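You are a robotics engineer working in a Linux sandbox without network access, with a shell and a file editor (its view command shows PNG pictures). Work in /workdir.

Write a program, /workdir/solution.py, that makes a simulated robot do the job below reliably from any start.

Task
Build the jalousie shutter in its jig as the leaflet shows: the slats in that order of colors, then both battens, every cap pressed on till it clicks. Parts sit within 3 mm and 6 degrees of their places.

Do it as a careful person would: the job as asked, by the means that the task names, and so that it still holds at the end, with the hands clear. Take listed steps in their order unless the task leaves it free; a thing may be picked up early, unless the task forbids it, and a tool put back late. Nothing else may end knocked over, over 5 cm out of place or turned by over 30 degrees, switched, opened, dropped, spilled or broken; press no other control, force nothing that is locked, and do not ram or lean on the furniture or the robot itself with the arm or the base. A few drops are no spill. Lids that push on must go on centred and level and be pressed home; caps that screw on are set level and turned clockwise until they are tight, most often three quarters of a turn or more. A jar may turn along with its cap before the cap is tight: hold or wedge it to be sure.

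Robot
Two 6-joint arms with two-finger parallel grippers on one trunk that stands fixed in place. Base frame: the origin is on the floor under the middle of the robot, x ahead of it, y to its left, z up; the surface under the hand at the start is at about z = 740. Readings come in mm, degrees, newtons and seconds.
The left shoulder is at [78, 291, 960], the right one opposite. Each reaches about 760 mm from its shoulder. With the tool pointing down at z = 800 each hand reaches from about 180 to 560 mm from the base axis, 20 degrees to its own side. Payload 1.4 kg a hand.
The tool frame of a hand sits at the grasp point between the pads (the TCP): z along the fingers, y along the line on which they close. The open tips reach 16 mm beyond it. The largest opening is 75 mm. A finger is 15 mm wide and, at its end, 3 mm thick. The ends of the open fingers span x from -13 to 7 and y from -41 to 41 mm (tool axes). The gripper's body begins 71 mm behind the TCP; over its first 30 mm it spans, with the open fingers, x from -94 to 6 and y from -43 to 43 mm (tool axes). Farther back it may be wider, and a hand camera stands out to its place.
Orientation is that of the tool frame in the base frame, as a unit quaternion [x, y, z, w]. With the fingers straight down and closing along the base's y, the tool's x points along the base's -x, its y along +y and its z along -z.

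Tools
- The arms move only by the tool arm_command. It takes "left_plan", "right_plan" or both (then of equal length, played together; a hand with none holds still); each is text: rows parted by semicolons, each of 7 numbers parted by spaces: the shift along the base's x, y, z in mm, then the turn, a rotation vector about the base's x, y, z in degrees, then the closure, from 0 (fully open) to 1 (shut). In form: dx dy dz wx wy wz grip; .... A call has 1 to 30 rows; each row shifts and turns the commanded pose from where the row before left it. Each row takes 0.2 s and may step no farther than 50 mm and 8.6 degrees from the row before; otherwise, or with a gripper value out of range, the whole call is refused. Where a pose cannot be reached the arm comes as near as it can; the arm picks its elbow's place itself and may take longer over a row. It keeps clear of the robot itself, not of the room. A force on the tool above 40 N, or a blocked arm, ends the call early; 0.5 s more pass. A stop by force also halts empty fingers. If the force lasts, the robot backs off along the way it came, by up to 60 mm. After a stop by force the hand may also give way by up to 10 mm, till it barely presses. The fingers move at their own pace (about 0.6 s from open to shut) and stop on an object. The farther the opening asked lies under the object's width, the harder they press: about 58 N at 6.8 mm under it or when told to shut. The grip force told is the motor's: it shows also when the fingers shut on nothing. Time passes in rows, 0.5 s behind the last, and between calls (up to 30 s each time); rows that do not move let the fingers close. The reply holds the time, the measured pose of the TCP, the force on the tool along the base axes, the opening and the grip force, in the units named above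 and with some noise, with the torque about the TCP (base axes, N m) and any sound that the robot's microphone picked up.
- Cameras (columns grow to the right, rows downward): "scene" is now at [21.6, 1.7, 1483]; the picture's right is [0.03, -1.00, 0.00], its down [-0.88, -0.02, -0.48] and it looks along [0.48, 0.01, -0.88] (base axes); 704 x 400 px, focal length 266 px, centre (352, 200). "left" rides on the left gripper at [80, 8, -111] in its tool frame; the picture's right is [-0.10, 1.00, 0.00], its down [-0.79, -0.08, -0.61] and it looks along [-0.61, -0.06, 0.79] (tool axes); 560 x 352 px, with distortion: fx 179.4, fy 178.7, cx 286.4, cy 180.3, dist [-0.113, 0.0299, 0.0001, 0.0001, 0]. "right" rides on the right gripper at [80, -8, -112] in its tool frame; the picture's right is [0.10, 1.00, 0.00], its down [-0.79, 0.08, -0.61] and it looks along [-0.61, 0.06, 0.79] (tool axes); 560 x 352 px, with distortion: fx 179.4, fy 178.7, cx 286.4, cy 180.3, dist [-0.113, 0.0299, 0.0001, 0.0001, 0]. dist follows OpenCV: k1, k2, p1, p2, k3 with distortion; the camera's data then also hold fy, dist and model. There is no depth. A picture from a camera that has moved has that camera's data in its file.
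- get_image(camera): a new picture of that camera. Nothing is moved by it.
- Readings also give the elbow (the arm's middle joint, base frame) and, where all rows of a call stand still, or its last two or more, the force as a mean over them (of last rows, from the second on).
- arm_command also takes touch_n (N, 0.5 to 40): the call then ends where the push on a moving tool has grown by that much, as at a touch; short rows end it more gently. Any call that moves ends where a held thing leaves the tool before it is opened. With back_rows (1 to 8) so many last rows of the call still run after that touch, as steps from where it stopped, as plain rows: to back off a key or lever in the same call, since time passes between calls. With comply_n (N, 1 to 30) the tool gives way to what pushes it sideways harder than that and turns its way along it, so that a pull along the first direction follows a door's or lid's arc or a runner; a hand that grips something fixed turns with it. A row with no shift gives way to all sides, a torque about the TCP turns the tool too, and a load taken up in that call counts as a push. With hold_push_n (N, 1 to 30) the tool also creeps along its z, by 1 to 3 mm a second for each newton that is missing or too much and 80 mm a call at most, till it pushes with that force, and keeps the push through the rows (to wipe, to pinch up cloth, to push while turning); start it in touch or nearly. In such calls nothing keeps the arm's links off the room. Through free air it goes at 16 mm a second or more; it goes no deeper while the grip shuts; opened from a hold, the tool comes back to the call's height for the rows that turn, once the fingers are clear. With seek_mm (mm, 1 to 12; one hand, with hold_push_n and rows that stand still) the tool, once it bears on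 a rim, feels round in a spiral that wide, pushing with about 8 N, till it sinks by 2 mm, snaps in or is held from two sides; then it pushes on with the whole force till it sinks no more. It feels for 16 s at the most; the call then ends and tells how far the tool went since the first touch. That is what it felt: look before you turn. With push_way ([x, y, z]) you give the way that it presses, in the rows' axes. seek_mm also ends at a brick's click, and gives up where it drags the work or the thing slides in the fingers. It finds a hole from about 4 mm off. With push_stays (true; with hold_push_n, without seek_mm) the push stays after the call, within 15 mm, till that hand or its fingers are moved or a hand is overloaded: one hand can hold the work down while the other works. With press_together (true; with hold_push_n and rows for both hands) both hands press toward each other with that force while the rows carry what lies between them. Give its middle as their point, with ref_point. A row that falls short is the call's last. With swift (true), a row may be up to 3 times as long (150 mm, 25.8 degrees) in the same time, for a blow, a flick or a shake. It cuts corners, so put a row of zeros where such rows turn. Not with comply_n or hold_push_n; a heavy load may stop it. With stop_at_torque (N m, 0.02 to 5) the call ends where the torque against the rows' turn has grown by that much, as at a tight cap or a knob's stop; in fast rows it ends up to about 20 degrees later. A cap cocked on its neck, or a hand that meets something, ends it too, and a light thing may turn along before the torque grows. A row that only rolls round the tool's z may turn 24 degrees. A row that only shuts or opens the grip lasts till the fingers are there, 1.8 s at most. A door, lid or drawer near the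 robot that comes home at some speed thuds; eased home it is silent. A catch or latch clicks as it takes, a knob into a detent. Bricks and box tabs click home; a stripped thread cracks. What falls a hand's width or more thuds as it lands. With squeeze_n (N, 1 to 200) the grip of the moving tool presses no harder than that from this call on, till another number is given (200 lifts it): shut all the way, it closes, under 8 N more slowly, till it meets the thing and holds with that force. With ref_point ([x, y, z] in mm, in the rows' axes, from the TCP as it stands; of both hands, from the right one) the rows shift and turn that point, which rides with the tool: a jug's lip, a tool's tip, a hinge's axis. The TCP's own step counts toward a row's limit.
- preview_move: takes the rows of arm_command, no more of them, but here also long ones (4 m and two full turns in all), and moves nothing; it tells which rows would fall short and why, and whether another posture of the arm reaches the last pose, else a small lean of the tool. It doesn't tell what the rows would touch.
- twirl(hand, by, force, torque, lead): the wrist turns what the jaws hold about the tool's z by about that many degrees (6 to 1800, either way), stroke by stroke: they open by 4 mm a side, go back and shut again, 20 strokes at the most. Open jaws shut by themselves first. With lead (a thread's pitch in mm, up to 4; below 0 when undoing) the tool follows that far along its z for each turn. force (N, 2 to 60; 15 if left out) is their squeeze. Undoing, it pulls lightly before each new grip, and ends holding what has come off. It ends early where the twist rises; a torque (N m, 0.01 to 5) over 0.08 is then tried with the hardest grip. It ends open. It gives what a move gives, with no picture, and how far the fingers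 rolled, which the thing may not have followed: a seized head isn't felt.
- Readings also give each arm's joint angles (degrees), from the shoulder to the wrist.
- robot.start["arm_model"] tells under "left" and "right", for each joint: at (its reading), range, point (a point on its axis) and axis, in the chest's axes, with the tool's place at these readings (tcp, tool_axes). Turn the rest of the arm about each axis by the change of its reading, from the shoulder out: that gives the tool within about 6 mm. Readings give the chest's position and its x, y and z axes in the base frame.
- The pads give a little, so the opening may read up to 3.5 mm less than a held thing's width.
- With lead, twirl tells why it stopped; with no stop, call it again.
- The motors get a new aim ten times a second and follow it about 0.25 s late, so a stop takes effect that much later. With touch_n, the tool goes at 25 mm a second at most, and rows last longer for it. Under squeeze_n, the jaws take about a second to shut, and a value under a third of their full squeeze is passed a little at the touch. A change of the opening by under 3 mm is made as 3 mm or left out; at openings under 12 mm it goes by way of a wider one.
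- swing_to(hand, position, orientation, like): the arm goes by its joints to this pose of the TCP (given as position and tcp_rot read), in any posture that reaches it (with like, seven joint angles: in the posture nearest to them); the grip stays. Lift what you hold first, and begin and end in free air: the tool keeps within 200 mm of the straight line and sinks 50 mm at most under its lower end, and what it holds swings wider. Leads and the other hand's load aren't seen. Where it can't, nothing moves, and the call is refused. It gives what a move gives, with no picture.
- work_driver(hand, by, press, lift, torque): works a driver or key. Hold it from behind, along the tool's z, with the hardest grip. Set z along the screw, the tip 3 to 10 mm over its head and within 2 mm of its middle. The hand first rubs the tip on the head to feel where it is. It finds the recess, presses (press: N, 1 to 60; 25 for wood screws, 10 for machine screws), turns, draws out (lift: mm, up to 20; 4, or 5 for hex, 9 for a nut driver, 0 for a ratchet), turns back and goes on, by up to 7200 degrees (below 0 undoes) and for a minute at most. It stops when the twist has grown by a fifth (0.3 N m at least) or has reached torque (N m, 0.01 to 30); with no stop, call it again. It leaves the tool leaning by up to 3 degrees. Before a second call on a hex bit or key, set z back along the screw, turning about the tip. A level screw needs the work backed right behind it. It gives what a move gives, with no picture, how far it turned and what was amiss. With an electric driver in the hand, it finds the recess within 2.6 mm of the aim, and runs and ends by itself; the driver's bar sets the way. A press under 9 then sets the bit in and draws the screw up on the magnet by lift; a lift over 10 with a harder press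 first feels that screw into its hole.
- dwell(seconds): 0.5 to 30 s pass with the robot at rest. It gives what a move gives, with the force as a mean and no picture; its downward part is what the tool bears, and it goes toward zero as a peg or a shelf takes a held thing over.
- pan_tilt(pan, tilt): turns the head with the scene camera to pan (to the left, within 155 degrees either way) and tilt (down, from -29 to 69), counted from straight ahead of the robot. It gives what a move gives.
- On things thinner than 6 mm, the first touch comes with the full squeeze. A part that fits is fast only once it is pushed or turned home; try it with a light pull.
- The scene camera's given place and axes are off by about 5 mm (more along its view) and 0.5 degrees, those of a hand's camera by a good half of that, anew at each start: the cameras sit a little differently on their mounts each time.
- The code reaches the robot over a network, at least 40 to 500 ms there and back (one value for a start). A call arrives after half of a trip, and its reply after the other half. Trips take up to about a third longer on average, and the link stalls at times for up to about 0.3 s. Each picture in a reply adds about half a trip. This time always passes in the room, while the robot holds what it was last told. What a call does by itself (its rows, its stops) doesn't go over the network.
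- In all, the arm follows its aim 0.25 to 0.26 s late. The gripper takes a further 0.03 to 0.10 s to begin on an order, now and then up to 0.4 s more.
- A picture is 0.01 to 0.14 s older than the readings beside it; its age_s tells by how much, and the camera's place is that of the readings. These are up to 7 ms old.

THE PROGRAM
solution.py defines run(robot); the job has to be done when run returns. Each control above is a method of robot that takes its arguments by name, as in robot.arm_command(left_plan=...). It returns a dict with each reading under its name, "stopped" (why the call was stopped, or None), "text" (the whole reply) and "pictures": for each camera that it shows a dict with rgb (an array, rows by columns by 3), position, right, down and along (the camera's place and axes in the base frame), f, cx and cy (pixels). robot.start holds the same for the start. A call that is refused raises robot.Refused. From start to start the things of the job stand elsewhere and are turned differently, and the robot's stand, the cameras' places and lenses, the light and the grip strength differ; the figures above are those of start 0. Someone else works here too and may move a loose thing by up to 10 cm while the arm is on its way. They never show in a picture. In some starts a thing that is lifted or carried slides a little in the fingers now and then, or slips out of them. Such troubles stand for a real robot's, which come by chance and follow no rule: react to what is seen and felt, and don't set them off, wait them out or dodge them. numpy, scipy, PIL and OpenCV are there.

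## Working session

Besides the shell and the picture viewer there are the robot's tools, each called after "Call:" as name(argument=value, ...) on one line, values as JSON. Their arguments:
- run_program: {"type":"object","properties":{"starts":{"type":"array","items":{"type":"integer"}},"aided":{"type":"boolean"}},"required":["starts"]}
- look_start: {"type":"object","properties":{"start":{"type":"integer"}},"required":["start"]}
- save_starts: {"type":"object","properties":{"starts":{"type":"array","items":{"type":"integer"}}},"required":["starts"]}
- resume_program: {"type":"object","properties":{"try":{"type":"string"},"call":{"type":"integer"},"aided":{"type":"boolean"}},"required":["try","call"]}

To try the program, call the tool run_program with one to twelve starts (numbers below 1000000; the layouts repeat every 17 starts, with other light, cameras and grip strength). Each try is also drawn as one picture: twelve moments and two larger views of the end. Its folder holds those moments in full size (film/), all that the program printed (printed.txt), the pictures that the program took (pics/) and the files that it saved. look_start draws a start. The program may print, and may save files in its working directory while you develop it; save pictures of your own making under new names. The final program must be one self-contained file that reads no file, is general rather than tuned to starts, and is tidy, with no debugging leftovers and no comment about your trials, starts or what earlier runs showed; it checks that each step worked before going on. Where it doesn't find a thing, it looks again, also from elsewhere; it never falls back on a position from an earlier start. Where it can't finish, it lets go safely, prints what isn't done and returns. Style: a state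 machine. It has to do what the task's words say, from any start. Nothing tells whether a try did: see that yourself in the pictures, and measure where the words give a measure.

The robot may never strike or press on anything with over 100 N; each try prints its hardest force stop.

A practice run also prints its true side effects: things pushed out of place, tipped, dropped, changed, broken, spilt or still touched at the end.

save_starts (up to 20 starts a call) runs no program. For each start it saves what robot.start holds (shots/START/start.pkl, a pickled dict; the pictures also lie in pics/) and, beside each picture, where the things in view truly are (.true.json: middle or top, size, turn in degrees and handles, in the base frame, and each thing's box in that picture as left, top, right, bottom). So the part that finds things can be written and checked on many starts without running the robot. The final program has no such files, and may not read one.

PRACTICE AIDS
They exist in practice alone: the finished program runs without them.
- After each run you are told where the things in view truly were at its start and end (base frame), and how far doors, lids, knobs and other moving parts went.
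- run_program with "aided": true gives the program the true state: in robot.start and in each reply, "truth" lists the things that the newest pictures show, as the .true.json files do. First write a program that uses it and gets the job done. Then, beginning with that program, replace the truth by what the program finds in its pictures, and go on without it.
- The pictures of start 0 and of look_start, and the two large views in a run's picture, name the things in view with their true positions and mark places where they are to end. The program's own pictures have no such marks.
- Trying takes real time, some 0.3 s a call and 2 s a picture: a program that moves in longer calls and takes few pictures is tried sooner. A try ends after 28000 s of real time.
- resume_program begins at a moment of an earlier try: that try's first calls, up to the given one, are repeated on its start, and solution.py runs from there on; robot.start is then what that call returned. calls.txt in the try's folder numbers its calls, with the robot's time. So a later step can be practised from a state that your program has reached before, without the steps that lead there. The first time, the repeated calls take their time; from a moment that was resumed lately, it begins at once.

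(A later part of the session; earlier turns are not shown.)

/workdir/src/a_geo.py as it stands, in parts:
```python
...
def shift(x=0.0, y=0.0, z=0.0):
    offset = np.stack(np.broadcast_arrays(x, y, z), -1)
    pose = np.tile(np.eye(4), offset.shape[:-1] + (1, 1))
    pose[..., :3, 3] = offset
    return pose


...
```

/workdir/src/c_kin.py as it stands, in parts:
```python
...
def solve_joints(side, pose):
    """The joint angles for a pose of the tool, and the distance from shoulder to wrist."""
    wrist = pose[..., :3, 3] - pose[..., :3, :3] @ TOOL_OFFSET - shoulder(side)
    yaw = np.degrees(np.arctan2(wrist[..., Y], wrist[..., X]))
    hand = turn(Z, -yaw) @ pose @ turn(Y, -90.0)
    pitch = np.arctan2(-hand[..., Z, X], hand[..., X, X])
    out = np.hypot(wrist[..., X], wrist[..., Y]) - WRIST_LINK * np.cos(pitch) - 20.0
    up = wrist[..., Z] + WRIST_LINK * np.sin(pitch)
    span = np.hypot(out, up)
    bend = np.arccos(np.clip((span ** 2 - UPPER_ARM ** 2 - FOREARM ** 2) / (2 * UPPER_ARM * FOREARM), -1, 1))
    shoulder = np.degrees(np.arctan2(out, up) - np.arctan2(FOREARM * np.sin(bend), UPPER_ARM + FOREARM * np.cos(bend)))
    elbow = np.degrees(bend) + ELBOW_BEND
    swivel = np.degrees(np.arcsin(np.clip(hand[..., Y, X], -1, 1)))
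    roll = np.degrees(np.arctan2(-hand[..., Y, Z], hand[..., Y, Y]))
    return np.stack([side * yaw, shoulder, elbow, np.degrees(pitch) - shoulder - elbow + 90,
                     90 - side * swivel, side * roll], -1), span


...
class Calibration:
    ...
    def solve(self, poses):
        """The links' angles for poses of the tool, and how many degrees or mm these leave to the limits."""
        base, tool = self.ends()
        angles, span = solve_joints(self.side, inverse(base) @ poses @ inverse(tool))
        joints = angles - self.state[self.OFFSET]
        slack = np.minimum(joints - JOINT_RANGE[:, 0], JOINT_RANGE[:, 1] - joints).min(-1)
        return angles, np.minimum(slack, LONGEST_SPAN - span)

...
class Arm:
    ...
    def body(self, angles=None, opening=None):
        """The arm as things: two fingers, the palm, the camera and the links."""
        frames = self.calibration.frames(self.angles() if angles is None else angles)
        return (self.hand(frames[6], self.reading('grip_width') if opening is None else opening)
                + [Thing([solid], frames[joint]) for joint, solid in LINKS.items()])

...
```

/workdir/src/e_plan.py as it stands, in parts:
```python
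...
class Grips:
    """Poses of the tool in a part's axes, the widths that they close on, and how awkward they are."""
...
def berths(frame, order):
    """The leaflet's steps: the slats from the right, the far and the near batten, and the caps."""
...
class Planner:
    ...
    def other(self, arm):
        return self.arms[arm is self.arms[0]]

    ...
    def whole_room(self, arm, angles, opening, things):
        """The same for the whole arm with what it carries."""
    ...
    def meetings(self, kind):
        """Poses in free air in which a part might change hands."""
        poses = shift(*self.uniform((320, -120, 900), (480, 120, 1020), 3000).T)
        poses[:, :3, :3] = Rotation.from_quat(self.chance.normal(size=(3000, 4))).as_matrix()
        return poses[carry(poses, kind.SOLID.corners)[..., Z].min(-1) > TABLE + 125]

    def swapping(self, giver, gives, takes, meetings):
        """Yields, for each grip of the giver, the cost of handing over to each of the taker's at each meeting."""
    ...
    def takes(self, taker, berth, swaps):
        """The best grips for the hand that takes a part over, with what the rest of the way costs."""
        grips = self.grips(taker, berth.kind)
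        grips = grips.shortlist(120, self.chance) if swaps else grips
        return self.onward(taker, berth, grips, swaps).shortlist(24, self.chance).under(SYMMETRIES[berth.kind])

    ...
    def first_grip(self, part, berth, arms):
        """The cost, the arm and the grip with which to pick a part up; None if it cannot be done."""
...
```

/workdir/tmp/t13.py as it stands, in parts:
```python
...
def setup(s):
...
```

```bash
cd /workdir && cat src/d_survey.py && cat src/e_plan.py
```

```text
# ---------------------------------------------------------------- finding things

BENCH = np.array([[-380.0, -595.0], [450.0, 595.0]])
STRIPE = 10.7


def on_table(thing, shifts, yaw):
    """The covariance of a thing that rests on the table."""
    return spread(thing, (shifts, shifts, 0.3, 0.1, 0.1, yaw))


def find_frame(view):
    frame = Frame(shift(560.0, 50.0, TABLE))
    sweep(view, frame, [], 260, 6.5, np.arange(-30, 31, 5))
    sweep(view, frame, [], 8, 2, np.arange(-4, 5))
    if Fit(frame, [(view, frame)], [], spread(frame, (3, 3, 1e-3, 1e-3, 1e-3, 1))).share < 0.5:
        raise Trouble('the frame is not in sight')
    return frame


def coverage(view, slat, things):
    """How much of a standing slat's upper part shows its colour."""
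    points = carry(slat.pose, grid(np.linspace(-68, 68, 12), (0,), (15, 21)))
    points = points[view.shows(points, things)]
    return np.minimum(sample(view.shade(slat.colour), view.project(points)), 1).mean() if len(points) > 6 else 0.0


class Bench:
    """All that stands on the table."""

    def __init__(self, view):
        self.frame = find_frame(view)
        self.pins, self.jig = Pins(self.frame.pose), Jig(self.frame.pose)
        self.next_bench = Thing([box((-100, 700), (BENCH[0, Y] - 700, BENCH[0, Y] - 150), (0, 170))], self.frame.pose)
        self.holders, self.loose, self.fitted, self.mirages = [], [], [], []
        self.leaflet = Leaflet(self.frame.pose @ shift(220.0, 0.0, Leaflet.RAISED) @ turn(Y, Leaflet.LEAN))
        self.steady(view)
        sweep(view, self.leaflet, [self.frame], 130, 5, np.arange(-30, 31, 3), 2.0)
        sweep(view, self.leaflet, [self.frame], 8, 2, np.arange(-3, 4), 2.0)
        fit = Fit(self.leaflet, [(view, self.leaflet)], [self.frame], spread(self.leaflet, (5, 5, 2, 0.5, 1, 2)))
        if fit.share < 0.4:
            raise Trouble('the leaflet is not in sight')

    def fixtures(self):
        return [self.frame, self.pins, self.jig, self.leaflet, self.next_bench] + self.fitted

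    def things(self, without=None):
        return [thing for thing in self.fixtures() + self.holders + self.loose if thing is not without]

    def steady(self, view):
        """Corrects the pose of the head's camera by what it sees of the frame."""
        best_fit(view, [(view, self.frame)], self.fitted, spread(view, (4, 4, 7, 0.4, 0.4, 0.4)), 0.8, 6)

    def take_stock(self, view):
        """Finds the parts that are loose on the table."""
        slats = self.find_slats(view)
        self.holders = [Holder(slat.pose) for slat in slats if slat.stands()]
        self.loose = slats + self.find_battens(view)
        self.loose += self.find_caps(view)

    def blobs(self, view, colour, height, things):
        """Yields the places, at a height over the table, that each patch of a colour covers."""
        _, labels = cv2.connectedComponents((view.shade(colour) > 0.5).astype(np.uint8))
        rows, columns = np.nonzero(labels)
        places = view.on_level(np.c_[columns, rows], TABLE + height)
        labels = labels[rows, columns] * view.shows(places, things)
        for label in np.unique(labels[labels > 0]):
            middle = carry(inverse(self.frame.pose), places[labels == label]).mean(0)[:2]
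            if (BENCH[0] < middle).all() and (middle < BENCH[1]).all():
                yield places[labels == label]

    def long_blobs(self, view, colour, height):
        """Yields a pose, with its x along the patch, for each patch that is as long as a part."""
        for places in self.blobs(view, colour, height, self.fixtures()):
            if len(places) > 25:
                middle = places.mean(0)
                way = np.linalg.svd(places - middle, full_matrices=False)[2][0]
                ends = np.percentile((places - middle) @ way, (1, 99))
                if ends[1] - ends[0] > 90:
                    yield shift(*middle + way * ends.mean()) @ turn(Z, np.degrees(np.arctan2(way[Y], way[X])))

    def find_battens(self, view):
        found, things = [], self.fixtures()
        for pose in self.long_blobs(view, 'green', BATTEN_HALF[Z]):
            batten = Batten(pose)
            sweep(view, batten, things, 21, 3, np.arange(-6, 7, 2))
            if sweep(view, batten, things, 4, 1, np.arange(-1.5, 2, 0.5)) > 0.55:
                found.append(batten)
        return found

    def find_slats(self, view):
        """The slats that stand in their holder, and any that lie flat."""
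        candidates, found, things = [], [], self.fixtures()
        for colour in SLAT_COLOURS:
            for pose in self.long_blobs(view, colour, SLAT_STANDS):
                candidates.append(Slat(pose, colour))
            for pose in self.long_blobs(view, colour, SLAT_HALF[Y]):
                candidates.append(Slat(pose @ turn(X, 90.0), colour))
        for slat in candidates:
            sweep(view, slat, things, 40, 4, np.arange(-24, 25, 4))
        scores = np.array([sweep(view, slat, things, 4, 1, np.arange(-3, 4)) for slat in candidates])
        for index in np.argsort(-scores)[:(scores > 0.45).sum()]:
            slat = candidates[index]
            if all(norm(slat.place() - other.place()) > 45 for other in found):
                found += [slat] + (self.neighbours(view, slat) if slat.stands() else [])
        return found

    def neighbours(self, view, first):
        """The slats in the other slots of the holder."""
        found, things = [], self.fixtures()
        for slot in range(1 - len(GROOVES), len(GROOVES)):
            pose = first.pose @ shift(y=slot * HOLDER_PITCH)
            slat = max((Slat(pose, colour) for colour in SLAT_COLOURS), key=lambda slat: coverage(view, slat, things))
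            if slot and coverage(view, slat, things) > 0.6:
                found.append(slat)
        return found

    def find_caps(self, view):
        """The caps on the table, the clearest first."""
        found, things = [], self.things()
        for places in self.blobs(view, 'brass', CAP_HEIGHT / 2, things):
            if len(places) >= 3 and np.ptp(places, axis=0).max() < 45:
                cap = Cap(shift(*places.mean(0)))
                score = sweep(view, cap, things, 6, 1.5, width=1.5)
                if score > 0.55 and distance(cap.place(), things) > CAP_RADIUS - 2:
                    found.append((score, cap))
        return [cap for _, cap in sorted(found, key=lambda candidate: -candidate[0])
                if all(norm(cap.place() - place) > 12 for place in self.mirages)]

    def read_order(self, view):
        """How much the leaflet's view from above speaks for each colour in each groove, counted from the right."""
        spots = carry(self.leaflet.pose, grid((0,), np.arange(-208.0, -98.0), np.arange(54.0, 72.0, 2)))
        if not view.shows(spots, [self.frame]).all():
            return np.zeros((len(GROOVES), len(SLAT_COLOURS)))
        profile = sample(view.rgb, view.project(spots).reshape(110, -1, 2)).mean(1)
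        first = np.convolve(profile.min(1), np.ones(round(len(GROOVES) * STRIPE)), 'valid').argmin()
        red, green, blue = profile[np.round(first + STRIPE * (np.arange(len(GROOVES)) + 0.5)).astype(int)].T
        return np.c_[red - 1.3 * green + 0.3 * blue, 0.7 * (green - blue), 1.2 * (blue - red) + 15]


# ---------------------------------------------------------------- grips and berths

PAD, TIP = np.array([2.0, 0.0, 12.0]), np.array([[-3.0, 0.0, 16.0], [6.0, 0.0, 16.0]])
UPRIGHT = np.array([0.0, 0.0, -1.0])
GAPE, LET_GO = 14.0, 7.0


class Grips:
    """Poses of the tool in a part's axes, the widths that they close on, and how awkward they are."""

    def __init__(self, poses, widths, costs):
        self.poses = np.reshape(poses, (-1, 4, 4))
        self.widths, self.costs = (np.broadcast_to(values, len(self.poses)) for values in (widths, costs))

    def __getitem__(self, which):
        return Grips(self.poses[which], self.widths[which], self.costs[which])

    def __add__(self, other):
        return Grips(np.r_[self.poses, other.poses], np.r_[self.widths, other.widths], np.r_[self.costs, other.costs])

    def __len__(self):
        return len(self.poses)

    def plus(self, costs):
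        """Those grips that are still possible with these further costs."""
        return Grips(self.poses, self.widths, self.costs + costs)[np.isfinite(costs)]

    def shortlist(self, count, chance):
        return self[np.argsort(self.costs + chance.exponential(0.6, len(self)))[:count]]

    def under(self, symmetries):
        count = len(symmetries)
        return Grips(symmetries @ self.poses[:, None], self.widths.repeat(count), self.costs.repeat(count))


def pinch(offset, lean, floor):
    """Grips from above that close along y at x = offset, lean toward x, and reach down to z = floor."""
    leaning = turn(Y, -lean) @ DOWN
    lowest = carry(leaning, TIP - PAD)[..., Z].min(-1)
    return shift(offset, 0.0, floor - lowest) @ leaning @ shift(*-PAD)


def slat_grips():
    """By the faces, or by the long edges when it lies flat."""
    offset, lean = grid(np.arange(-48, 49, 12), np.arange(-20, 56, 5)).T
    costs = (offset / 45) ** 2 + ((lean - 20) / 40) ** 2
    return (Grips(pinch(offset, lean, SLAT_HALF[Z] - 15), 2 * SLAT_HALF[Y], costs)
            + Grips(turn(X, -90.0) @ pinch(offset, lean, 1 - SLAT_HALF[Y]), 2 * SLAT_HALF[Z], costs + 1)[::3])


def batten_grips():
    """Across the width, or rolled so that the pads bear on two opposite edges."""
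    offset, lean, roll = grid(np.arange(-90, 91, 18), np.arange(-24, 65, 8), (0, -15, 15, -22, 22, -29, 29)).T
    cos, sin = np.cos(np.radians(roll)), np.abs(np.sin(np.radians(roll)))
    bite = np.where(roll == 0, BATTEN_HALF[Z] - 1, np.abs(BATTEN_HALF[Y] * sin - BATTEN_HALF[Z] * cos) + 5)
    costs = (offset / 80) ** 2 + ((lean - 15) / 45) ** 2 + (roll / 18) ** 2
    widths = 2 * (BATTEN_HALF[Y] * cos + BATTEN_HALF[Z] * sin)
    return Grips(turn(X, roll) @ pinch(offset, lean, -bite), widths, costs)


def cap_grips():
    lean = np.arange(0.0, 58.0, 2.5)
    return Grips(pinch(0.0, lean, 3 - CAP_HEIGHT / 2), 2 * CAP_RADIUS, ((lean - 15) / 30) ** 2)


HALF_TURNS = np.array([np.eye(4)] + [turn(axis, 180.0) for axis in (Z, X, Y)])
GRIPS = {Slat: slat_grips(), Batten: batten_grips(), Cap: cap_grips()}
PART_SKIN = {kind: kind.SOLID.skin(14) for kind in GRIPS}
SYMMETRIES = {Slat: HALF_TURNS, Batten: HALF_TURNS, Cap: turn(Z, np.arange(0.0, 360.0, 7.5))}


class Berth:
    """Where a part belongs. It goes in along its z and meets the frame `entry` mm before it is home;
    `releases` lists how far from home it may be let go."""

    def __init__(self, name, kind, colour, home, entry, releases):
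        self.name, self.kind, self.colour, self.home = name, kind, colour, home
        self.entry, self.releases, self.way = entry, releases, -home[:3, Z]

    def short_of(self, pose, length):
        return shift(*-length * self.way) @ pose


def berths(frame, order):
    """The leaflet's steps: the slats from the right, the far and the near batten, and the caps."""
    result = [Berth(f'slat {number + 1}', Slat, colour, frame.pose @ shift(0.0, y + 14.8, 25.9) @ turn(X, GROOVE_SLANT),
                    52.0, (4, 8, 12, 17, 23)) for number, (y, colour) in enumerate(zip(GROOVES, order))]
    result += [Berth(f'the {name} batten', Batten, 'green', frame.pose @ shift(x, 0.0, FRAME_TOP + BATTEN_HALF[Z])
                     @ turn(Z, 90.0), PIN_TOP - FRAME_TOP, (2, 5, 8, 11))
               for name, x in (('far', PINS[0, X]), ('near', PINS[-1, X]))]
    height = FRAME_TOP + 2 * BATTEN_HALF[Z]
    return result + [Berth(f'cap {number + 1}', Cap, 'brass', frame.pose @ shift(x, y, height + CAP_HEIGHT / 2),
                           PIN_TOP - height, (0,)) for number, (x, y) in enumerate(PINS)]


# ---------------------------------------------------------------- planning

PARKED = np.array([-45.0, 5.0, 100.0, 60.0, 90.0, 0.0])
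STAND_OFF, CLEAR_OF_TRUNK = 40.0, 160.0
SWAP_COST, RELAY_COST = 2.0, 3.0


def strain(slack, least):
    """The cost of working near the limits of an arm."""
    return np.where(slack > least, 18 / (np.maximum(slack, 0) + 2), np.inf)


class Planner:
    """Chooses grips, hand-overs, viewpoints and routes that the arms can reach and that touch nothing."""

    def __init__(self, arms, bench):
        self.arms, self.bench, self.chance = arms, bench, np.random.default_rng(1)

    def other(self, arm):
        return self.arms[arm is self.arms[0]]

    def uniform(self, low, high, count):
        return self.chance.uniform(low, high, (count,) + np.shape(low))

    def room(self, arm, tools, openings, things):
        """How much room the hand has to spare at each pose. The fingertips may go right down to the table."""
        points, margins = arm.skin(tools, openings)
        height = points[..., Z] - TABLE
        height = np.where((margins == 0) & (height > 0.3), np.inf, height - 0.3)
        return (np.minimum(distance(points, things, 40.0), height) - margins).min(-1)

    def whole_room(self, arm, angles, opening, things):
        """The same for the whole arm with what it carries."""
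        frames = arm.calibration.frames(angles)
        points, margins = arm.skin(frames[:, 6], opening)
        if arm.part:
            load = carry(frames[:, 6] @ inverse(arm.grip), PART_SKIN[type(arm.part)])
            points, margins = np.concatenate([points, load], 1), np.r_[margins, np.zeros(load.shape[1])]
        trunk = points[..., X].min(-1) - CLEAR_OF_TRUNK
        points = np.concatenate([points] + [carry(frames[:, joint], LINK_SKIN[joint][:, :3]) for joint in LINKS], 1)
        margins = np.concatenate([margins] + [LINK_SKIN[joint][:, 3] for joint in LINKS])
        return np.minimum(trunk, (np.minimum(distance(points, things), points[..., Z] - TABLE) - margins).min(-1))

    def obstacles(self, arm):
        other = self.other(arm)
        return self.bench.things() + other.body() + ([other.part] if other.part else [])

    def rate(self, arm, tools, openings, way, stretch, things):
        """The cost of working at each of these poses of the tool, coming along a way."""
        stations = shift(*np.outer(-way, (0, 0.4 * stretch, stretch)))[:, None] @ tools.reshape(-1, 4, 4)
        costs = strain(arm.calibration.solve(stations)[1].min(0), 2.5)
        openings = np.broadcast_to(openings, tools.shape[:-2]).ravel()
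        for which in np.array_split(np.flatnonzero(np.isfinite(costs)), np.isfinite(costs).sum() // 300 + 1):
            room = self.room(arm, stations[:, which], openings[which], things).min(0)
            costs[which] += np.where(room > 0, 4 / (np.maximum(room, 0) + 2), np.inf)
        return costs.reshape(tools.shape[:-2])

    def grips(self, arm, kind):
        """The grips in which the palm and the camera stay off the part."""
        grips, palm = GRIPS[kind], PALM_SKIN[arm.side]
        return grips[(kind.SOLID.distance(carry(grips.poses, palm[:, :3])) - palm[:, 3]).min(-1) > 4]

    def picking(self, arm, part, grips):
        """The cost of picking a part up, for each grip and symmetry."""
        tools = part.pose @ SYMMETRIES[type(part)] @ grips.poses[:, None]
        return self.rate(arm, tools, grips.widths[:, None] + GAPE, UPRIGHT, STAND_OFF, self.bench.things(part))

    def placing(self, arm, berth, grips):
        """The cost of putting a part in its berth, for each grip, symmetry and point of release."""
        tools = berth.home @ SYMMETRIES[berth.kind] @ grips.poses[:, None]
        return np.stack([self.rate(arm, berth.short_of(tools, release), grips.widths[:, None] + LET_GO, berth.way,
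                                   berth.entry + 25 - release, self.bench.things()) + 0.07 * release
                         for release in berth.releases], -1)

    def meetings(self, kind):
        """Poses in free air in which a part might change hands."""
        poses = shift(*self.uniform((320, -120, 900), (480, 120, 1020), 3000).T)
        poses[:, :3, :3] = Rotation.from_quat(self.chance.normal(size=(3000, 4))).as_matrix()
        return poses[carry(poses, kind.SOLID.corners)[..., Z].min(-1) > TABLE + 125]

    def swapping(self, giver, gives, takes, meetings):
        """Yields, for each grip of the giver, the cost of handing over to each of the taker's at each meeting."""
        taker = self.other(giver)
        giving, taking = (strain(arm.calibration.solve(meetings @ grips.poses[:, None])[1], 10)
                          for arm, grips in ((giver, gives), (taker, takes)))
        points, margins = taker.skin(takes.poses, takes.widths + GAPE)
        for pose, width, cost in zip(gives.poses, gives.widths, giving):
            room = (distance(points, giver.hand(pose, width + GAPE)) - margins).min(-1)
            yield np.where(room > 10, SWAP_COST + 15 / np.maximum(room, 1) + takes.costs, np.inf)[:, None] + cost + taking

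    def takes(self, taker, berth, swaps):
        """The best grips for the hand that takes a part over, with what the rest of the way costs."""
        grips = self.grips(taker, berth.kind)
        grips = grips.shortlist(120, self.chance) if swaps else grips
        return self.onward(taker, berth, grips, swaps).shortlist(24, self.chance).under(SYMMETRIES[berth.kind])

    def relays(self, berth):
        """Free spots before the frame from which a cap can go straight to its berth, and what that costs."""
        spots = self.bench.frame.pose @ shift(*grid((-270, -220, -170), np.arange(-180, 181, 60), (CAP_HEIGHT / 2,)).T)
        spots = spots[distance(spots[:, :3, 3], self.bench.things()) > 45]
        costs = np.full(len(spots), np.inf)
        for arm in self.arms:
            grips = self.onward(arm, berth, self.grips(arm, Cap), 0).shortlist(4, self.chance)
            for index, spot in enumerate(spots):
                picking = self.picking(arm, Cap(spot), grips).min(1) + grips.costs
                costs[index] = picking.min(initial=costs[index])
        return [(Berth('the table', Cap, 'brass', spots[index], 0.0, (0,)), costs[index] + RELAY_COST)
                for index in np.argsort(costs) if np.isfinite(costs[index])]

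    def onward(self, arm, berth, grips, swaps):
        """Adds to these grips the cost of bringing a part to its berth, changing grips at most so often."""
        if not len(grips):
            return grips
        direct = grips.plus(self.placing(arm, berth, grips).min((1, 2)))
        if not swaps:
            return direct
        few = grips.shortlist(30, self.chance)
        if berth.kind is Cap:
            costs = [self.placing(arm, spot, few).min((1, 2)) + cost for spot, cost in self.relays(berth)[:8]]
            return direct + few.plus(np.min(costs + [np.full(len(few), np.inf)], 0))
        takes = self.takes(self.other(arm), berth, swaps - 1)
        costs = [each.min(initial=np.inf) for each in self.swapping(arm, few, takes, self.meetings(berth.kind))]
        return direct + few.plus(np.array(costs))

    def first_grip(self, part, berth, arms):
        """The cost, the arm and the grip with which to pick a part up; None if it cannot be done."""
        options = []
        for swaps in (1, 2):
            for arm in arms:
                grips = self.grips(arm, berth.kind)
                grips = self.onward(arm, berth, grips.plus(self.picking(arm, part, grips).min(1)), swaps)
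                if len(grips):
                    options.append((grips.costs.min(), arm, grips[grips.costs.argmin()]))
            if options:
                return min(options, key=lambda option: option[0])
        return None

    def hand_over(self, giver, berth, swaps):
        """The cost, the taker's grip and the part's pose for the best hand-over; None if there is none."""
        taker, meetings = self.other(giver), self.meetings(berth.kind)
        takes = self.takes(taker, berth, swaps - 1)
        costs = next(self.swapping(giver, Grips(giver.grip, giver.width, 0.0), takes, meetings))
        costs += 0.004 * norm(giver.calibration.solve(meetings @ giver.grip)[0] - giver.aim)
        for take, meeting in zip(*np.unravel_index(np.argsort(costs, None)[:200], costs.shape)):
            if np.isfinite(costs[take, meeting]) and self.can_meet(giver, takes[take], meetings[meeting]):
                return costs[take, meeting], takes[take], meetings[meeting]
        return None

    def can_meet(self, giver, take, pose):
        """Tells whether each hand can come and go while the other holds the part at this pose."""
        taker, backs = self.other(giver), shift(z=-np.linspace(0, STAND_OFF + 15, 4))
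        (giving, slack), (taking, more) = (arm.calibration.solve(pose @ grip @ backs)
                                           for arm, grip in ((giver, giver.grip), (taker, take.poses[0])))
        things, gape = self.bench.things(), max(take.widths[0], giver.width) + GAPE
        return (min(slack.min(), more.min()) > 5
                and self.whole_room(giver, giving, gape, things + taker.body(taking[0], gape)).min() > 8
                and self.whole_room(taker, taking, gape, things + giver.body(giving[0], gape)).min() > 8)

    def viewpoints(self, arm, spot, distances, room, things, count):
        """Angles at which the arm has room and its camera sees a spot beyond the fingertips."""
        toward = spot - shoulder(arm.side)
        heading, tilt, lean, aside, ahead, far = self.uniform((-110, -40, 0, -25, 3, distances[0]),
                                                              (110, 40, 80, 25, 24, distances[1]), 5000).T
        seen = shift(*arm.calibration.mount[:3, 3]) @ turn(X, aside) @ turn(Y, -ahead) @ shift(z=far)
        tools = (shift(*spot) @ turn(Z, heading + np.degrees(np.arctan2(toward[Y], toward[X]))) @ turn(X, tilt)
                 @ turn(Y, -lean) @ DOWN @ shift(*-seen[:, :3, 3].T))
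        angles, slack = arm.calibration.solve(tools)
        angles = angles[slack > 8][:8 * count]
        return angles[self.whole_room(arm, angles, FULL_OPENING, things) > room][:count]

    def insight(self, arm, angles, opening, part, others):
        """What a picture from these angles would tell about a part's pose relative to the frame."""
        body, things = arm.body(angles, opening), self.bench.things(part) + [part]
        view = View(arm.lens, body[2].pose @ arm.calibration.mount, body[:3] + others)
        frame, edges = Edges(view, self.bench.frame, things).slopes(view), Edges(view, part, things)
        both = np.c_[edges.slopes(part), edges.slopes(view)]
        information = both.T @ both
        information[6:, 6:] += frame.T @ frame + inverse(spread(view, (1.5, 1.5, 1.5, 0.25, 0.25, 0.25)))
        return information[:6, :6] - information[:6, 6:] @ np.linalg.solve(information[6:, 6:], information[6:, :6])

    def watching(self, worker, part, stations):
        """Angles from which the idle arm best sees a part in the other's hand, clear of that hand's stations."""
        watcher = self.other(worker)
        hand = worker.body()
        things = self.bench.things() + [part] + [thing for angles in stations for thing in worker.body(angles)]
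        known = self.insight(worker, worker.aim, worker.width, part, []) + inverse(spread(part, (2,) * 6))
        candidates = self.viewpoints(watcher, part.place(), (150, 330), 22, things, 60)
        if self.whole_room(watcher, watcher.aim[None], FULL_OPENING, things)[0] > 22:
            candidates = np.vstack([candidates, watcher.aim])
        sizes = np.r_[1, 1, 1, [np.radians(max(norm(part.SOLID.extent), 25))] * 3] ** 2
        costs = [np.sqrt(np.diag(inverse(known + self.insight(watcher, angles, FULL_OPENING, part, hand))) @ sizes)
                 * (1 + 0.001 * norm(angles - watcher.aim)) for angles in candidates]
        return candidates[np.argsort(costs)]

    def route(self, arm, goal):
        """Waypoints by which the arm gets to these angles without touching anything; None if there are none."""
        things, opening = self.obstacles(arm), max(arm.opening, arm.width)
        ends = np.array([arm.aim, goal])
        lifts = shift(*self.uniform((-90, -60, 30), (10, 60, 170), 20).T)
        lifted = arm.calibration.solve(lifts[:, None] @ arm.calibration.frames(ends)[:, 6])[0].reshape(-1, 6)
        between = ends[0] + self.uniform((0,), (1,), 50) * (goal - ends[0]) + self.chance.normal(0, 22, (50, 6))
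        nodes = np.vstack([ends, PARKED, lifted, between])
        angles, slack = arm.calibration.solve(arm.calibration.frames(nodes)[:, 6])
        rooms = self.whole_room(arm, nodes, opening, things)
        usable = (np.arange(len(nodes)) < 2) | ((slack > 5) & (rooms > 25) & (norm(angles - nodes) < 1))
        if rooms[1] < 0:
            return None
        nodes, rooms = nodes[usable], rooms[usable]
        lengths = norm((nodes[:, None] - nodes) * (1, 1, 0.8, 0.5, 0.4, 0.3)) + 3
        proven = np.zeros(lengths.shape, bool)
        for _ in range(150):
            total, before = dijkstra(lengths, indices=1, return_predecessors=True)
            if not np.isfinite(total[0]):
                return None
            path = [0]
            while path[-1] != 1:
                path.append(before[path[-1]])
            for a, b in zip(path, path[1:]):
                if not proven[a, b]:
                    room = self.whole_room(arm, np.array(arm.steps(nodes[a], nodes[b], 12)), opening, things).min()
                    if room < min(15, min(rooms[a], rooms[b]) - 1, max(0.7 * min(rooms[a], rooms[b]), 0)):
                        lengths[a, b] = lengths[b, a] = np.inf
                        break
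                    proven[a, b] = proven[b, a] = True
            else:
                return nodes[path[1:]]
        return None
```

```bash
cd /workdir && cat tmp/common.py tmp/t13.py tmp/lay.py src/base0.py mont.py zoom.py; ls runs; ls runs/* | head -60
```

```text
import pickle,sys,glob,time
def load_src(*fs):
    return ''.join(open(f'/workdir/src/{f}.py').read() for f in fs)
def survey_log(s):
    return pickle.load(open(glob.glob(f'/workdir/runs/00[78]_start{s}/log.pkl')[0],'rb'))

import numpy as np, cv2
np.set_printoptions(suppress=True,linewidth=200,precision=2)
def overlay(view,edge_list,k=2,rot=True,text=''):
    im=cv2.resize(np.clip(view.rgb,0,255).astype(np.uint8)[...,::-1],None,fx=k,fy=k,interpolation=cv2.INTER_CUBIC)
    im=np.ascontiguousarray(im)
    for e in edge_list:
        for p,n,o,t in zip(e.pixels,e.normals,e.offsets,e.trust):
            good=t>0.25 and abs(o)<0.8
            c=tuple(int(round(v*16)) for v in (p+.5)*k-.5)
            cv2.circle(im,c,int(16*(1+k/4)),(0,255,0) if good else (255,0,255),-1,cv2.LINE_AA,4)
    if rot: im=np.ascontiguousarray(im[::-1,::-1])
    cv2.putText(im,text,(4,14),0,.5,(0,255,255),1)
    return im
def tile(ims,cols,out='/workdir/tmp/z.png'):
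    h=max(i.shape[0] for i in ims); w=max(i.shape[1] for i in ims)
    W=np.zeros((h*((len(ims)+cols-1)//cols),w*cols,3),np.uint8)
    for i,im in enumerate(ims): W[i//cols*h:i//cols*h+im.shape[0],i%cols*w:i%cols*w+im.shape[1]]=im
    cv2.imwrite(out,W)
from common import *
exec(load_src('a_geo','b_see','c_kin','d_survey','e_plan'))
class R: pass
def setup(s):
    L=survey_log(s); l=[l for l in L if l['name']=='get_image']; p=l[0]['r']['pictures']['scene']; v=View(Lens(p),camera_pose(p),[],p['rgb'])
    rob=R(); rob.start=dict(l[0]['state'],pictures={x['kw']['camera']:x['r']['pictures'][x['kw']['camera']] for x in l})
    link=Link(rob); arms=[Arm(link,'left'),Arm(link,'right')]
    b=Bench(v); b.take_stock(v)
    order=[SLAT_COLOURS[k] for k in b.read_order(v).argmax(1)]
    # move the world onto the true frame position
    d=shift(*np.r_[np.round((b.frame.place()[:2]-(545,30))/50)*50+(545,30)-b.frame.place()[:2],0])
    for t in b.things(): t.pose=d@t.pose
    return b,arms,Planner(arms,b),order
def desc(g):
    P=g.poses[0]; pad=carry(P,PAD[None])[0]
    return 'pad %s z %s w %.0f'%(pad.round(),P[:3,2].round(2),g.widths[0])
if __name__=='__main__':
  print(len(FINGER_SKIN),len(PALM_SKIN[1]),[len(x) for x in LINK_SKIN.values()],{k.__name__:len(v) for k,v in GRIPS.items()})
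  for s in map(int,sys.argv[1:]):
    b,arms,pl,order=setup(s); print('==',s,b.frame.place(),''.join(c[0] for c in order),''.join(type(p).__name__[0] for p in b.loose))
    for berth in berths(b.frame,order):
        t0=time.time(); opts=[]
        for part in [p for p in b.loose if p.colour==berth.colour][:4]:
            o=pl.first_grip(part,berth,arms); opts.append((o[0] if o else np.inf,o,part))
        c,o,part=min(opts,key=lambda x:x[0])
        if o is None: print('  ',berth.name,'IMPOSSIBLE',part.place()); part.pose=berth.home; b.loose.remove(part); b.fitted.append(part); continue
        arm,g=o[1:]; b.loose.remove(part); arm.part,arm.grip,arm.width=part,g.poses[0],g.widths[0]; txt=f'{arm.name} {desc(g)}'
        for hop in range(3):
            pc=pl.placing(arm,berth,Grips(arm.grip,arm.width,0.))[0]
            h=None if berth.kind is Cap else (pl.hand_over(arm,berth,1) or (None if np.isfinite(pc.min()) else pl.hand_over(arm,berth,2)))
            if h is None or pc.min()<h[0]+1: txt+=' | place %.1f rel %s'%(pc.min(),berth.releases[pc.min(0).argmin()]); break
            arm.part=None; arm=pl.other(arm); arm.part,arm.grip,arm.width=part,h[1].poses[0],h[1].widths[0]; txt+=f' -> ({h[0]:.1f}) {arm.name} {desc(h[1])}'
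        arm.part=None; part.pose=berth.home; b.fitted.append(part)
        print('  ',berth.name,np.array([x[0] for x in opts]).round(1),txt,'%.1fs'%(time.time()-t0),flush=True)
import json,numpy as np,cv2
def truth(s):
    T={}
    for c in('scene','left','right'):
        d=json.load(open(f'shots/{s}/pics/000_{c}.true.json'))
        for t in (d if isinstance(d,list) else d.get('things',d)): T[(t['name'],tuple(t['centre']))]=t
    return list(T.values())
if __name__=='__main__':
  ims=[]
  for s in range(17):
    im=np.full((300,460,3),200,np.uint8); k=.36
    f=lambda x,y:(int(230-y*k),int(300-(x-100)*k))
    for t in truth(s):
        c=t['centre']; sz=t['size']; a=np.radians(t['yaw']); R=np.array([[np.cos(a),-np.sin(a)],[np.sin(a),np.cos(a)]])
        P=np.array([f(*(c[:2]+R@[i*sz[0]/2,j*sz[1]/2])) for i,j in[(1,1),(1,-1),(-1,-1),(-1,1)]])
        col={'blue':(255,0,0),'red':(0,0,255),'yellow':(0,220,220),'green':(0,140,0),'brass':(0,90,160),'shutter':(255,255,255)}.get(t['name'].split()[0],(60,60,60))
        cv2.polylines(im,[P],True,col,2 if t['name'][:2] in('br','sh','gr') else 1)
        if t['name'][:2]=='br': cv2.putText(im,'%d'%np.hypot(c[0]-60,c[1]+300),(P[0][0]+5,P[0][1]),0,.35,(0,0,0))
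        if t['name'][:2]=='le': print(s,t)
    for y in(300,-300): cv2.circle(im,f(60,y),int(700*k),(160,160,160))
    cv2.putText(im,str(s),(5,20),0,.7,(0,0,0)); cv2.rectangle(im,(0,0),(459,299),(0,0,0)); ims.append(im)
  ims+=[ims[0]*0]*3
  cv2.imwrite('tmp/z.png',np.vstack([np.hstack(ims[i:i+4]) for i in range(0,20,4)]))
import numpy as np, pickle, time, cv2
from scipy.spatial.transform import Rotation as Rot
def rv(w): return Rot.from_rotvec(w).as_matrix()
def lg(R): return Rot.from_matrix(R).as_rotvec()
def rx(a): return rv([np.radians(a),0,0])
def ry(a): return rv([0,np.radians(a),0])
def rz(a): return rv([0,0,np.radians(a)])
DOWN=np.diag([-1.,1,-1])
RCAN=np.array([[0,0,1.],[0,1,0],[-1,0,0]])
LIM=np.array([[-148,173],[-88,118],[20,175],[-86,86],[4,176],[-116,116.]])
def fk(h,q):
    s=1 if h=='right' else -1
    th=q[1]+q[2]-90+q[3]; a2=np.radians(q[1]); a3=np.radians(q[1]+q[2]-13.76); t=np.radians(th)
    r=20+264*np.sin(a2)+252.24*np.sin(a3)+74*np.cos(t); z=960+264*np.cos(a2)+252.24*np.cos(a3)-74*np.sin(t)
    Y=rz(s*q[0]); R=Y@ry(th)@rz(-s*(q[4]-90))@rx(s*q[5])@RCAN
    return np.array([60,-300*s,0])+Y@[r,0,z]+R@[44,0,166.3],R
def ik(h,p,R):
    s=1 if h=='right' else -1
    W=np.array(p)-R@[44,0,166.3]-[60,-300*s,0]
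    yaw=np.degrees(np.arctan2(W[1],W[0])); M=rz(-yaw)@R@RCAN.T
    t=np.arctan2(-M[2,0],M[0,0]); b=np.degrees(np.arcsin(np.clip(M[1,0],-1,1))); g=np.degrees(np.arctan2(-M[1,2],M[1,1]))
    r=np.hypot(W[0],W[1])-74*np.cos(t)-20; z=W[2]+74*np.sin(t)-960; d=np.hypot(r,z)
    e=np.arccos(np.clip((d*d-264**2-252.24**2)/(2*264*252.24),-1,1))
    q2=np.degrees(np.arctan2(r,z)-np.arctan2(252.24*np.sin(e),264+252.24*np.cos(e))); q3=np.degrees(e)+13.76
    q=np.array([s*yaw,q2,q3,np.degrees(t)-q2-q3+90,90-s*b,s*g])
    return q,d
def ok(h,p,R):
    q,d=ik(h,p,R); return bool((q>=LIM[:,0]).all() and (q<=LIM[:,1]).all())
class Dev:
    def __init__(s,robot):
        s.robot=robot; s.r=robot.start; s.log=[]
        s.cmd={h:s.pose(h) for h in('left','right')}; s.g={'left':0,'right':0}
    def pose(s,h): return np.array(s.r[h+'_position']),Rot.from_quat(s.r[h+'_tcp_rot']).as_matrix()
    def q(s,h): return np.array(s.r[h+'_joint angles'])[[0,1,3,4,5,6]]
    def call(s,name,tag='',**kw):
        r=getattr(s.robot,name)(**kw)
        if 'left_position' in r: s.r=r
        s.log.append(dict(name=name,tag=tag,kw=kw,r=r,state={k:v for k,v in s.r.items() if k!='pictures'},cmd=dict(s.cmd)))
        return r
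    def play(s,h,poses,g=None,tag='',**kw):
        if g is not None: s.g[h]=g
        for i in range(0,len(poses),30):
            rows=[]; p0,R0=s.cmd[h]
            for p,R in poses[i:i+30]:
                rows.append(' '.join('%.4f'%v for v in [*(p-p0),*np.degrees(lg(R@R0.T)),s.g[h]])); p0,R0=p,R
            s.cmd[h]=(p0,R0)
            r=s.call('arm_command',tag,**{h+'_plan':';'.join(rows)},**kw)
            ex=[l for l in r['text'].split('\n') if 'reach' in l or 'sound' in l]
            if r['stopped'] or ex: print('  !!',r['stopped'],ex)
        return r
    def joint(s,h,q1,g=None,tag='',n=1):
        q0,_=ik(h,*s.cmd[h])
        while True:
            P=[fk(h,q0+(q1-q0)*i/n) for i in range(n+1)]
            if all(np.linalg.norm(a[0]-b[0])<35 and np.linalg.norm(lg(a[1]@b[1].T))<np.radians(7.5) for a,b in zip(P,P[1:])): break
            n+=1
        return s.play(h,P[1:],g,tag)
    def go(s,h,p,R,g=None,tag=''):
        if not ok(h,p,R): print('unreachable',h,p,ik(h,p,R)); return None
        return s.joint(h,ik(h,p,R)[0],g,tag)
    def line(s,h,p,R,g=None,step=30,tag='',**kw):
        p0,R0=s.cmd[h]; p=np.array(p,float); w=lg(R@R0.T)
        n=int(max(1,np.ceil(np.linalg.norm(p-p0)/step),np.ceil(np.degrees(np.linalg.norm(w))/7)))
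        return s.play(h,[(p0+(p-p0)*i/n,rv(w*i/n)@R0) for i in range(1,n+1)],g,tag,**kw)
    def pic(s,c,tag=''): return s.call('get_image',tag,camera=c)['pictures'][c]
    def save(s): pickle.dump(s.log,open('log.pkl','wb'))
def tool(yaw=0,lean=0,side=0): return rz(yaw)@rx(side)@ry(-lean)@DOWN
import sys
from PIL import Image, ImageDraw
def mont(files,out='tmp/z.png',cols=3,scale=1,rot=True,crop=None):
    ims=[]
    for f in files:
        im=Image.open(f).convert('RGB')
        if rot and 'scene' not in f: im=im.rotate(180)
        if crop: im=im.crop(crop)
        im=im.resize((int(im.width*scale),int(im.height*scale)),Image.BICUBIC)
        ImageDraw.Draw(im).text((3,3),f.split('/')[-1],fill=(255,255,0))
        ims.append(im)
    w=max(i.width for i in ims);h=max(i.height for i in ims)
    W=Image.new('RGB',(w*cols,h*((len(ims)+cols-1)//cols)))
    for i,im in enumerate(ims): W.paste(im,((i%cols)*w,(i//cols)*h))
    W.save(out)
if __name__=='__main__':
    mont(sys.argv[3:],cols=int(sys.argv[1]),scale=float(sys.argv[2]))
import sys
from PIL import Image, ImageDraw
def zoom(f,box,s,out='tmp/z.png',rot=True,grid=10):
    im=Image.open(f).convert('RGB') if isinstance(f,str) else Image.fromarray(f)
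    if rot: im=im.rotate(180)
    im=im.crop(box); im=im.resize((im.width*s,im.height*s),Image.BICUBIC)
    d=ImageDraw.Draw(im)
    if grid:
        for x in range((box[0]+grid-1)//grid*grid,box[2],grid):
            d.line([((x-box[0]+.5)*s,0),((x-box[0]+.5)*s,6)],fill=(255,0,255))
            if x%(2*grid)==0:d.text(((x-box[0])*s,7),str(x),fill=(255,0,255))
        for y in range((box[1]+grid-1)//grid*grid,box[3],grid):
            d.line([(0,(y-box[1]+.5)*s),(6,(y-box[1]+.5)*s)],fill=(255,0,255))
            if y%(2*grid)==0:d.text((7,(y-box[1])*s),str(y),fill=(255,0,255))
    if out: im.save(out)
    return im
002_start1
004_start0
005_start0
006_start0
007_start0
007_start1
007_start10
007_start11
007_start2
007_start3
007_start4
007_start5
007_start6
007_start7
007_start8
007_start9
008_start12
008_start13
008_start14
008_start15
008_start16
runs/002_start1:
pics

runs/004_start0:
calls.txt
film
film.png
log.pkl
pics
printed.txt
solution.py

runs/005_start0:
calls.txt
film
film.png
log.pkl
pics
printed.txt
solution.py

runs/006_start0:
calls.txt
film
film.png
log.pkl
pics
printed.txt
solution.py

runs/007_start0:
calls.txt
film
film.png
log.pkl
pics
printed.txt
solution.py

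runs/007_start1:
calls.txt
film
film.png
log.pkl
pics
printed.txt
solution.py

runs/007_start10:
calls.txt
film
film.png
log.pkl
pics
printed.txt
solution.py

runs/007_start11:
calls.txt
film
```

View /workdir/start0/pics/000_scene.png

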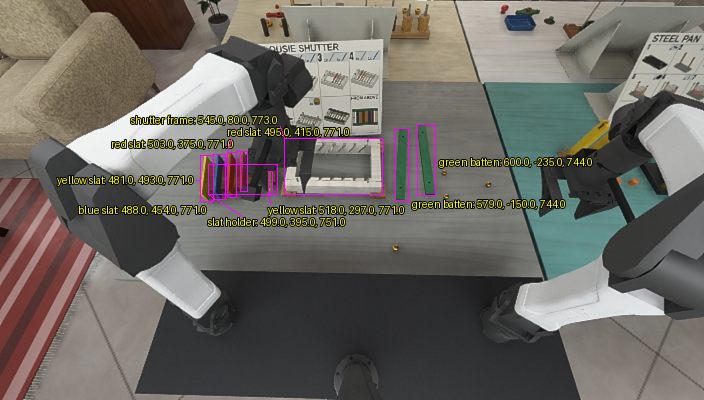

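```bash
cd /workdir && python3 - <<'E'
import re
s=open('src/c_kin.py').read()
s=s.replace("    shoulder = np.degrees(np.arctan2(out, up)","    lift = np.degrees(np.arctan2(out, up)")
s=s.replace("np.stack([side * yaw, shoulder, elbow, np.degrees(pitch) - shoulder - elbow + 90,","np.stack([side * yaw, lift, elbow, np.degrees(pitch) - lift - elbow + 90,")
open('src/c_kin.py','w').write(s)
E
cd tmp && time python3 t13.py 0 9
```

```text
95 90 [58, 58, 34] {'Slat': 192, 'Batten': 924, 'Cap': 24}
== 0 [545.  80. 740.] rbyryb SSSSSSBBCCCC
   slat 1 [6.6 6.7] left pad [24.  0. 13.] z [ 0.42  0.   -0.91] w 7 | place inf rel 4 5.9s
   slat 2 [4.3 4.3] left pad [ 0.  0. 14.] z [ 0.82  0.   -0.57] w 7 | place 2.6 rel 17 5.3s
   slat 3 [3.3 3.4] left pad [12.  0. 14.] z [ 0.77  0.   -0.64] w 7 | place 2.0 rel 8 4.7s
   slat 4 [2.7] left pad [ 0.  0. 14.] z [ 0.71  0.   -0.71] w 7 | place 1.6 rel 4 2.6s
   slat 5 [2.3] left pad [-12.   0.  14.] z [ 0.57  0.   -0.82] w 7 | place 1.5 rel 4 2.6s
   slat 6 [1.9] left pad [-12.   0.  13.] z [ 0.5   0.   -0.87] w 7 | place 1.2 rel 4 2.8s
   the far batten [7.8 7.8] right pad [-36.   0.   3.] z [ 0.64  0.   -0.77] w 31 | place inf rel 2 10.8s
   the near batten [1.9] right pad [-18.   0.   3.] z [ 0.53  0.   -0.85] w 31 | place 1.3 rel 5 10.5s
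   cap 1 [2.7 2.8 2.7 3.1] right pad [0. 0. 2.] z [ 0.68  0.   -0.74] w 16 | place 1.3 rel 0 43.5s
   cap 2 [6.  4.6 2.1] left pad [0. 0. 2.] z [ 0.54  0.   -0.84] w 16 | place 1.2 rel 0 41.2s
   cap 3 [1.7 1.7] right pad [0. 0. 2.] z [ 0.38  0.   -0.92] w 16 | place 1.1 rel 0 37.5s
   cap 4 [2.9] right pad [0. 0. 2.] z [ 0.68  0.   -0.74] w 16 | place 1.4 rel 0 19.4s
== 9 [645. -20. 740.] rbyryb SSSSSSBBCCCC
   slat 1 [6.8 7. ] left pad [24.  0. 13.] z [ 0.42  0.   -0.91] w 7 | place inf rel 4 4.6s
   slat 2 [6.  6.4] left pad [12.  0. 13.] z [ 0.42  0.   -0.91] w 7 | place inf rel 4 5.2s
   slat 3 [6.6 6.4] left pad [12.  0. 13.] z [ 0.5   0.   -0.87] w 7 | place inf rel 4 4.8s
   slat 4 [6.6] left pad [-12.   0.  12.] z [ 0.  0. -1.] w 7 | place inf rel 4 3.9s
   slat 5 [6.8] left pad [-24.   0.  12.] z [ 0.  0. -1.] w 7 | place inf rel 4 3.1s
   slat 6 [5.9] left pad [-24.   0.  14.] z [ 0.82  0.   -0.57] w 7 | place 3.1 rel 17 3.2s
   the far batten IMPOSSIBLE [ 695.88 -293.73  744.  ]
   the near batten [2.9] right pad [-18.   0.   3.] z [ 0.74  0.   -0.67] w 31 | place 1.6 rel 5 9.5s
   cap 1 [4.2 4.2 4.4 5.9] right pad [0. 0. 2.] z [ 0.79  0.   -0.61] w 16 | place 1.9 rel 0 20.7s
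   cap 2 IMPOSSIBLE [ 625.7  -209.02  746.5 ]
   cap 3 [1.7 5.2] right pad [0. 0. 2.] z [ 0.38  0.   -0.92] w 16 | place 1.2 rel 0 16.6s
   cap 4 [5.1] right pad [0. 0. 2.] z [ 0.79  0.   -0.61] w 16 | place 1.1 rel 0 3.9s
real	4m41.389s
user	7m51.966s
sys	0m3.131s
```

```bash
cd /workdir/tmp && cat > t14.py <<'E'
from t13 import *
b,arms,pl,order=setup(0)
berth=berths(b.frame,order)[0]
part=[p for p in b.loose if p.colour==berth.colour][0]
c,arm,g=pl.first_grip(part,berth,arms)
b.loose.remove(part); arm.part,arm.grip,arm.width=part,g.poses[0],g.widths[0]
giver=arm; taker=pl.other(arm); meetings=pl.meetings(berth.kind); takes=pl.takes(taker,berth,0)
costs=next(pl.swapping(giver,Grips(giver.grip,giver.width,0.),takes,meetings))
print(np.isfinite(costs).sum(),costs.shape)
for take,meeting in zip(*np.unravel_index(np.argsort(costs,None)[:15],costs.shape)):
    pose=meetings[meeting]; tk=takes[take]; backs=shift(z=-np.linspace(0,STAND_OFF+15,4))
    (giving, slack), (taking, more) = (a.calibration.solve(pose @ grip @ backs) for a, grip in ((giver, giver.grip), (taker, tk.poses[0])))
    things, gape = b.things(), max(tk.widths[0], giver.width) + GAPE
    print(costs[take,meeting].round(2),pose[:3,3],slack.min(),more.min(),pl.whole_room(giver,giving,gape,things+taker.body(taking[0],gape)),pl.whole_room(taker,taking,gape,things+giver.body(giving[0],gape)))
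E
python3 t14.py
```

```text
30 (96, 2546)
6.37 [ 429.67 -119.24  972.85] 20.264964738427253 10.046126139375232 [ 7.    7.   14.42 27.39] [33.44 46.4  50.   50.  ]
6.52 [ 429.67 -119.24  972.85] 20.264964738427253 9.186242031833984 [ 7.    7.   16.55 28.34] [22.73 36.77 50.   50.  ]
6.57 [ 429.67 -119.24  972.85] 20.264964738427253 6.825418626537356 [ 7.    7.   15.3  29.34] [33.6  47.65 50.   50.  ]
6.68 [ 429.67 -119.24  972.85] 20.264964738427253 7.6126518362060835 [ 6.89  7.13 16.41 26.92] [17.   27.52 42.08 50.  ]
6.7 [ 429.67 -119.24  972.85] 20.264964738427253 10.043013753990294 [ 7.    7.15 17.01 29.98] [15.6  28.56 41.53 50.  ]
6.7 [ 429.67 -119.24  972.85] 20.264964738427253 11.620859395248573 [ 7.    7.21 17.25 29.03] [16.32 28.11 39.94 50.  ]
6.74 [457.85  30.87 959.41] 3.3427431229021636 10.54301855311229 [ 6.95  7.   19.09 28.55] [34.28 50.   50.   50.  ]
6.8 [457.85  30.87 959.41] 3.3427431229021636 5.222616410626955 [ 7.    7.   17.48 30.48] [34.03 49.9  50.   50.  ]
6.82 [ 429.67 -119.24  972.85] 20.264964738427253 4.680815621202797 [ 7.    7.   17.86 31.9 ] [22.43 34.21 46.   50.  ]
6.82 [ 429.67 -119.24  972.85] 20.264964738427253 3.9717511304619393 [ 6.91  7.   15.37 25.71] [16.77 28.15 44.03 50.  ]
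6.85 [ 429.67 -119.24  972.85] 20.264964738427253 12.465339331007698 [ 6.87  7.95 17.02 28.56] [19.77 30.29 40.8  50.  ]
6.88 [ 429.67 -119.24  972.85] 20.264964738427253 10.003325535774508 [ 6.88  7.66 17.23 27.74] [14.7  25.22 36.37 50.  ]
6.92 [ 429.67 -119.24  972.85] 20.264964738427253 14.124345472481679 [ 6.87  7.65 17.03 29.72] [14.5  26.29 38.07 49.85]
6.94 [ 429.67 -119.24  972.85] 20.264964738427253 6.237318945745301 [ 6.89  7.53 16.31 25.47] [14.9  24.07 37.65 50.  ]
6.96 [457.85  30.87 959.41] 3.3427431229021636 4.668197384759637 [ 7.    7.   16.46 25.63] [44.9 50.  50.  50. ]
```

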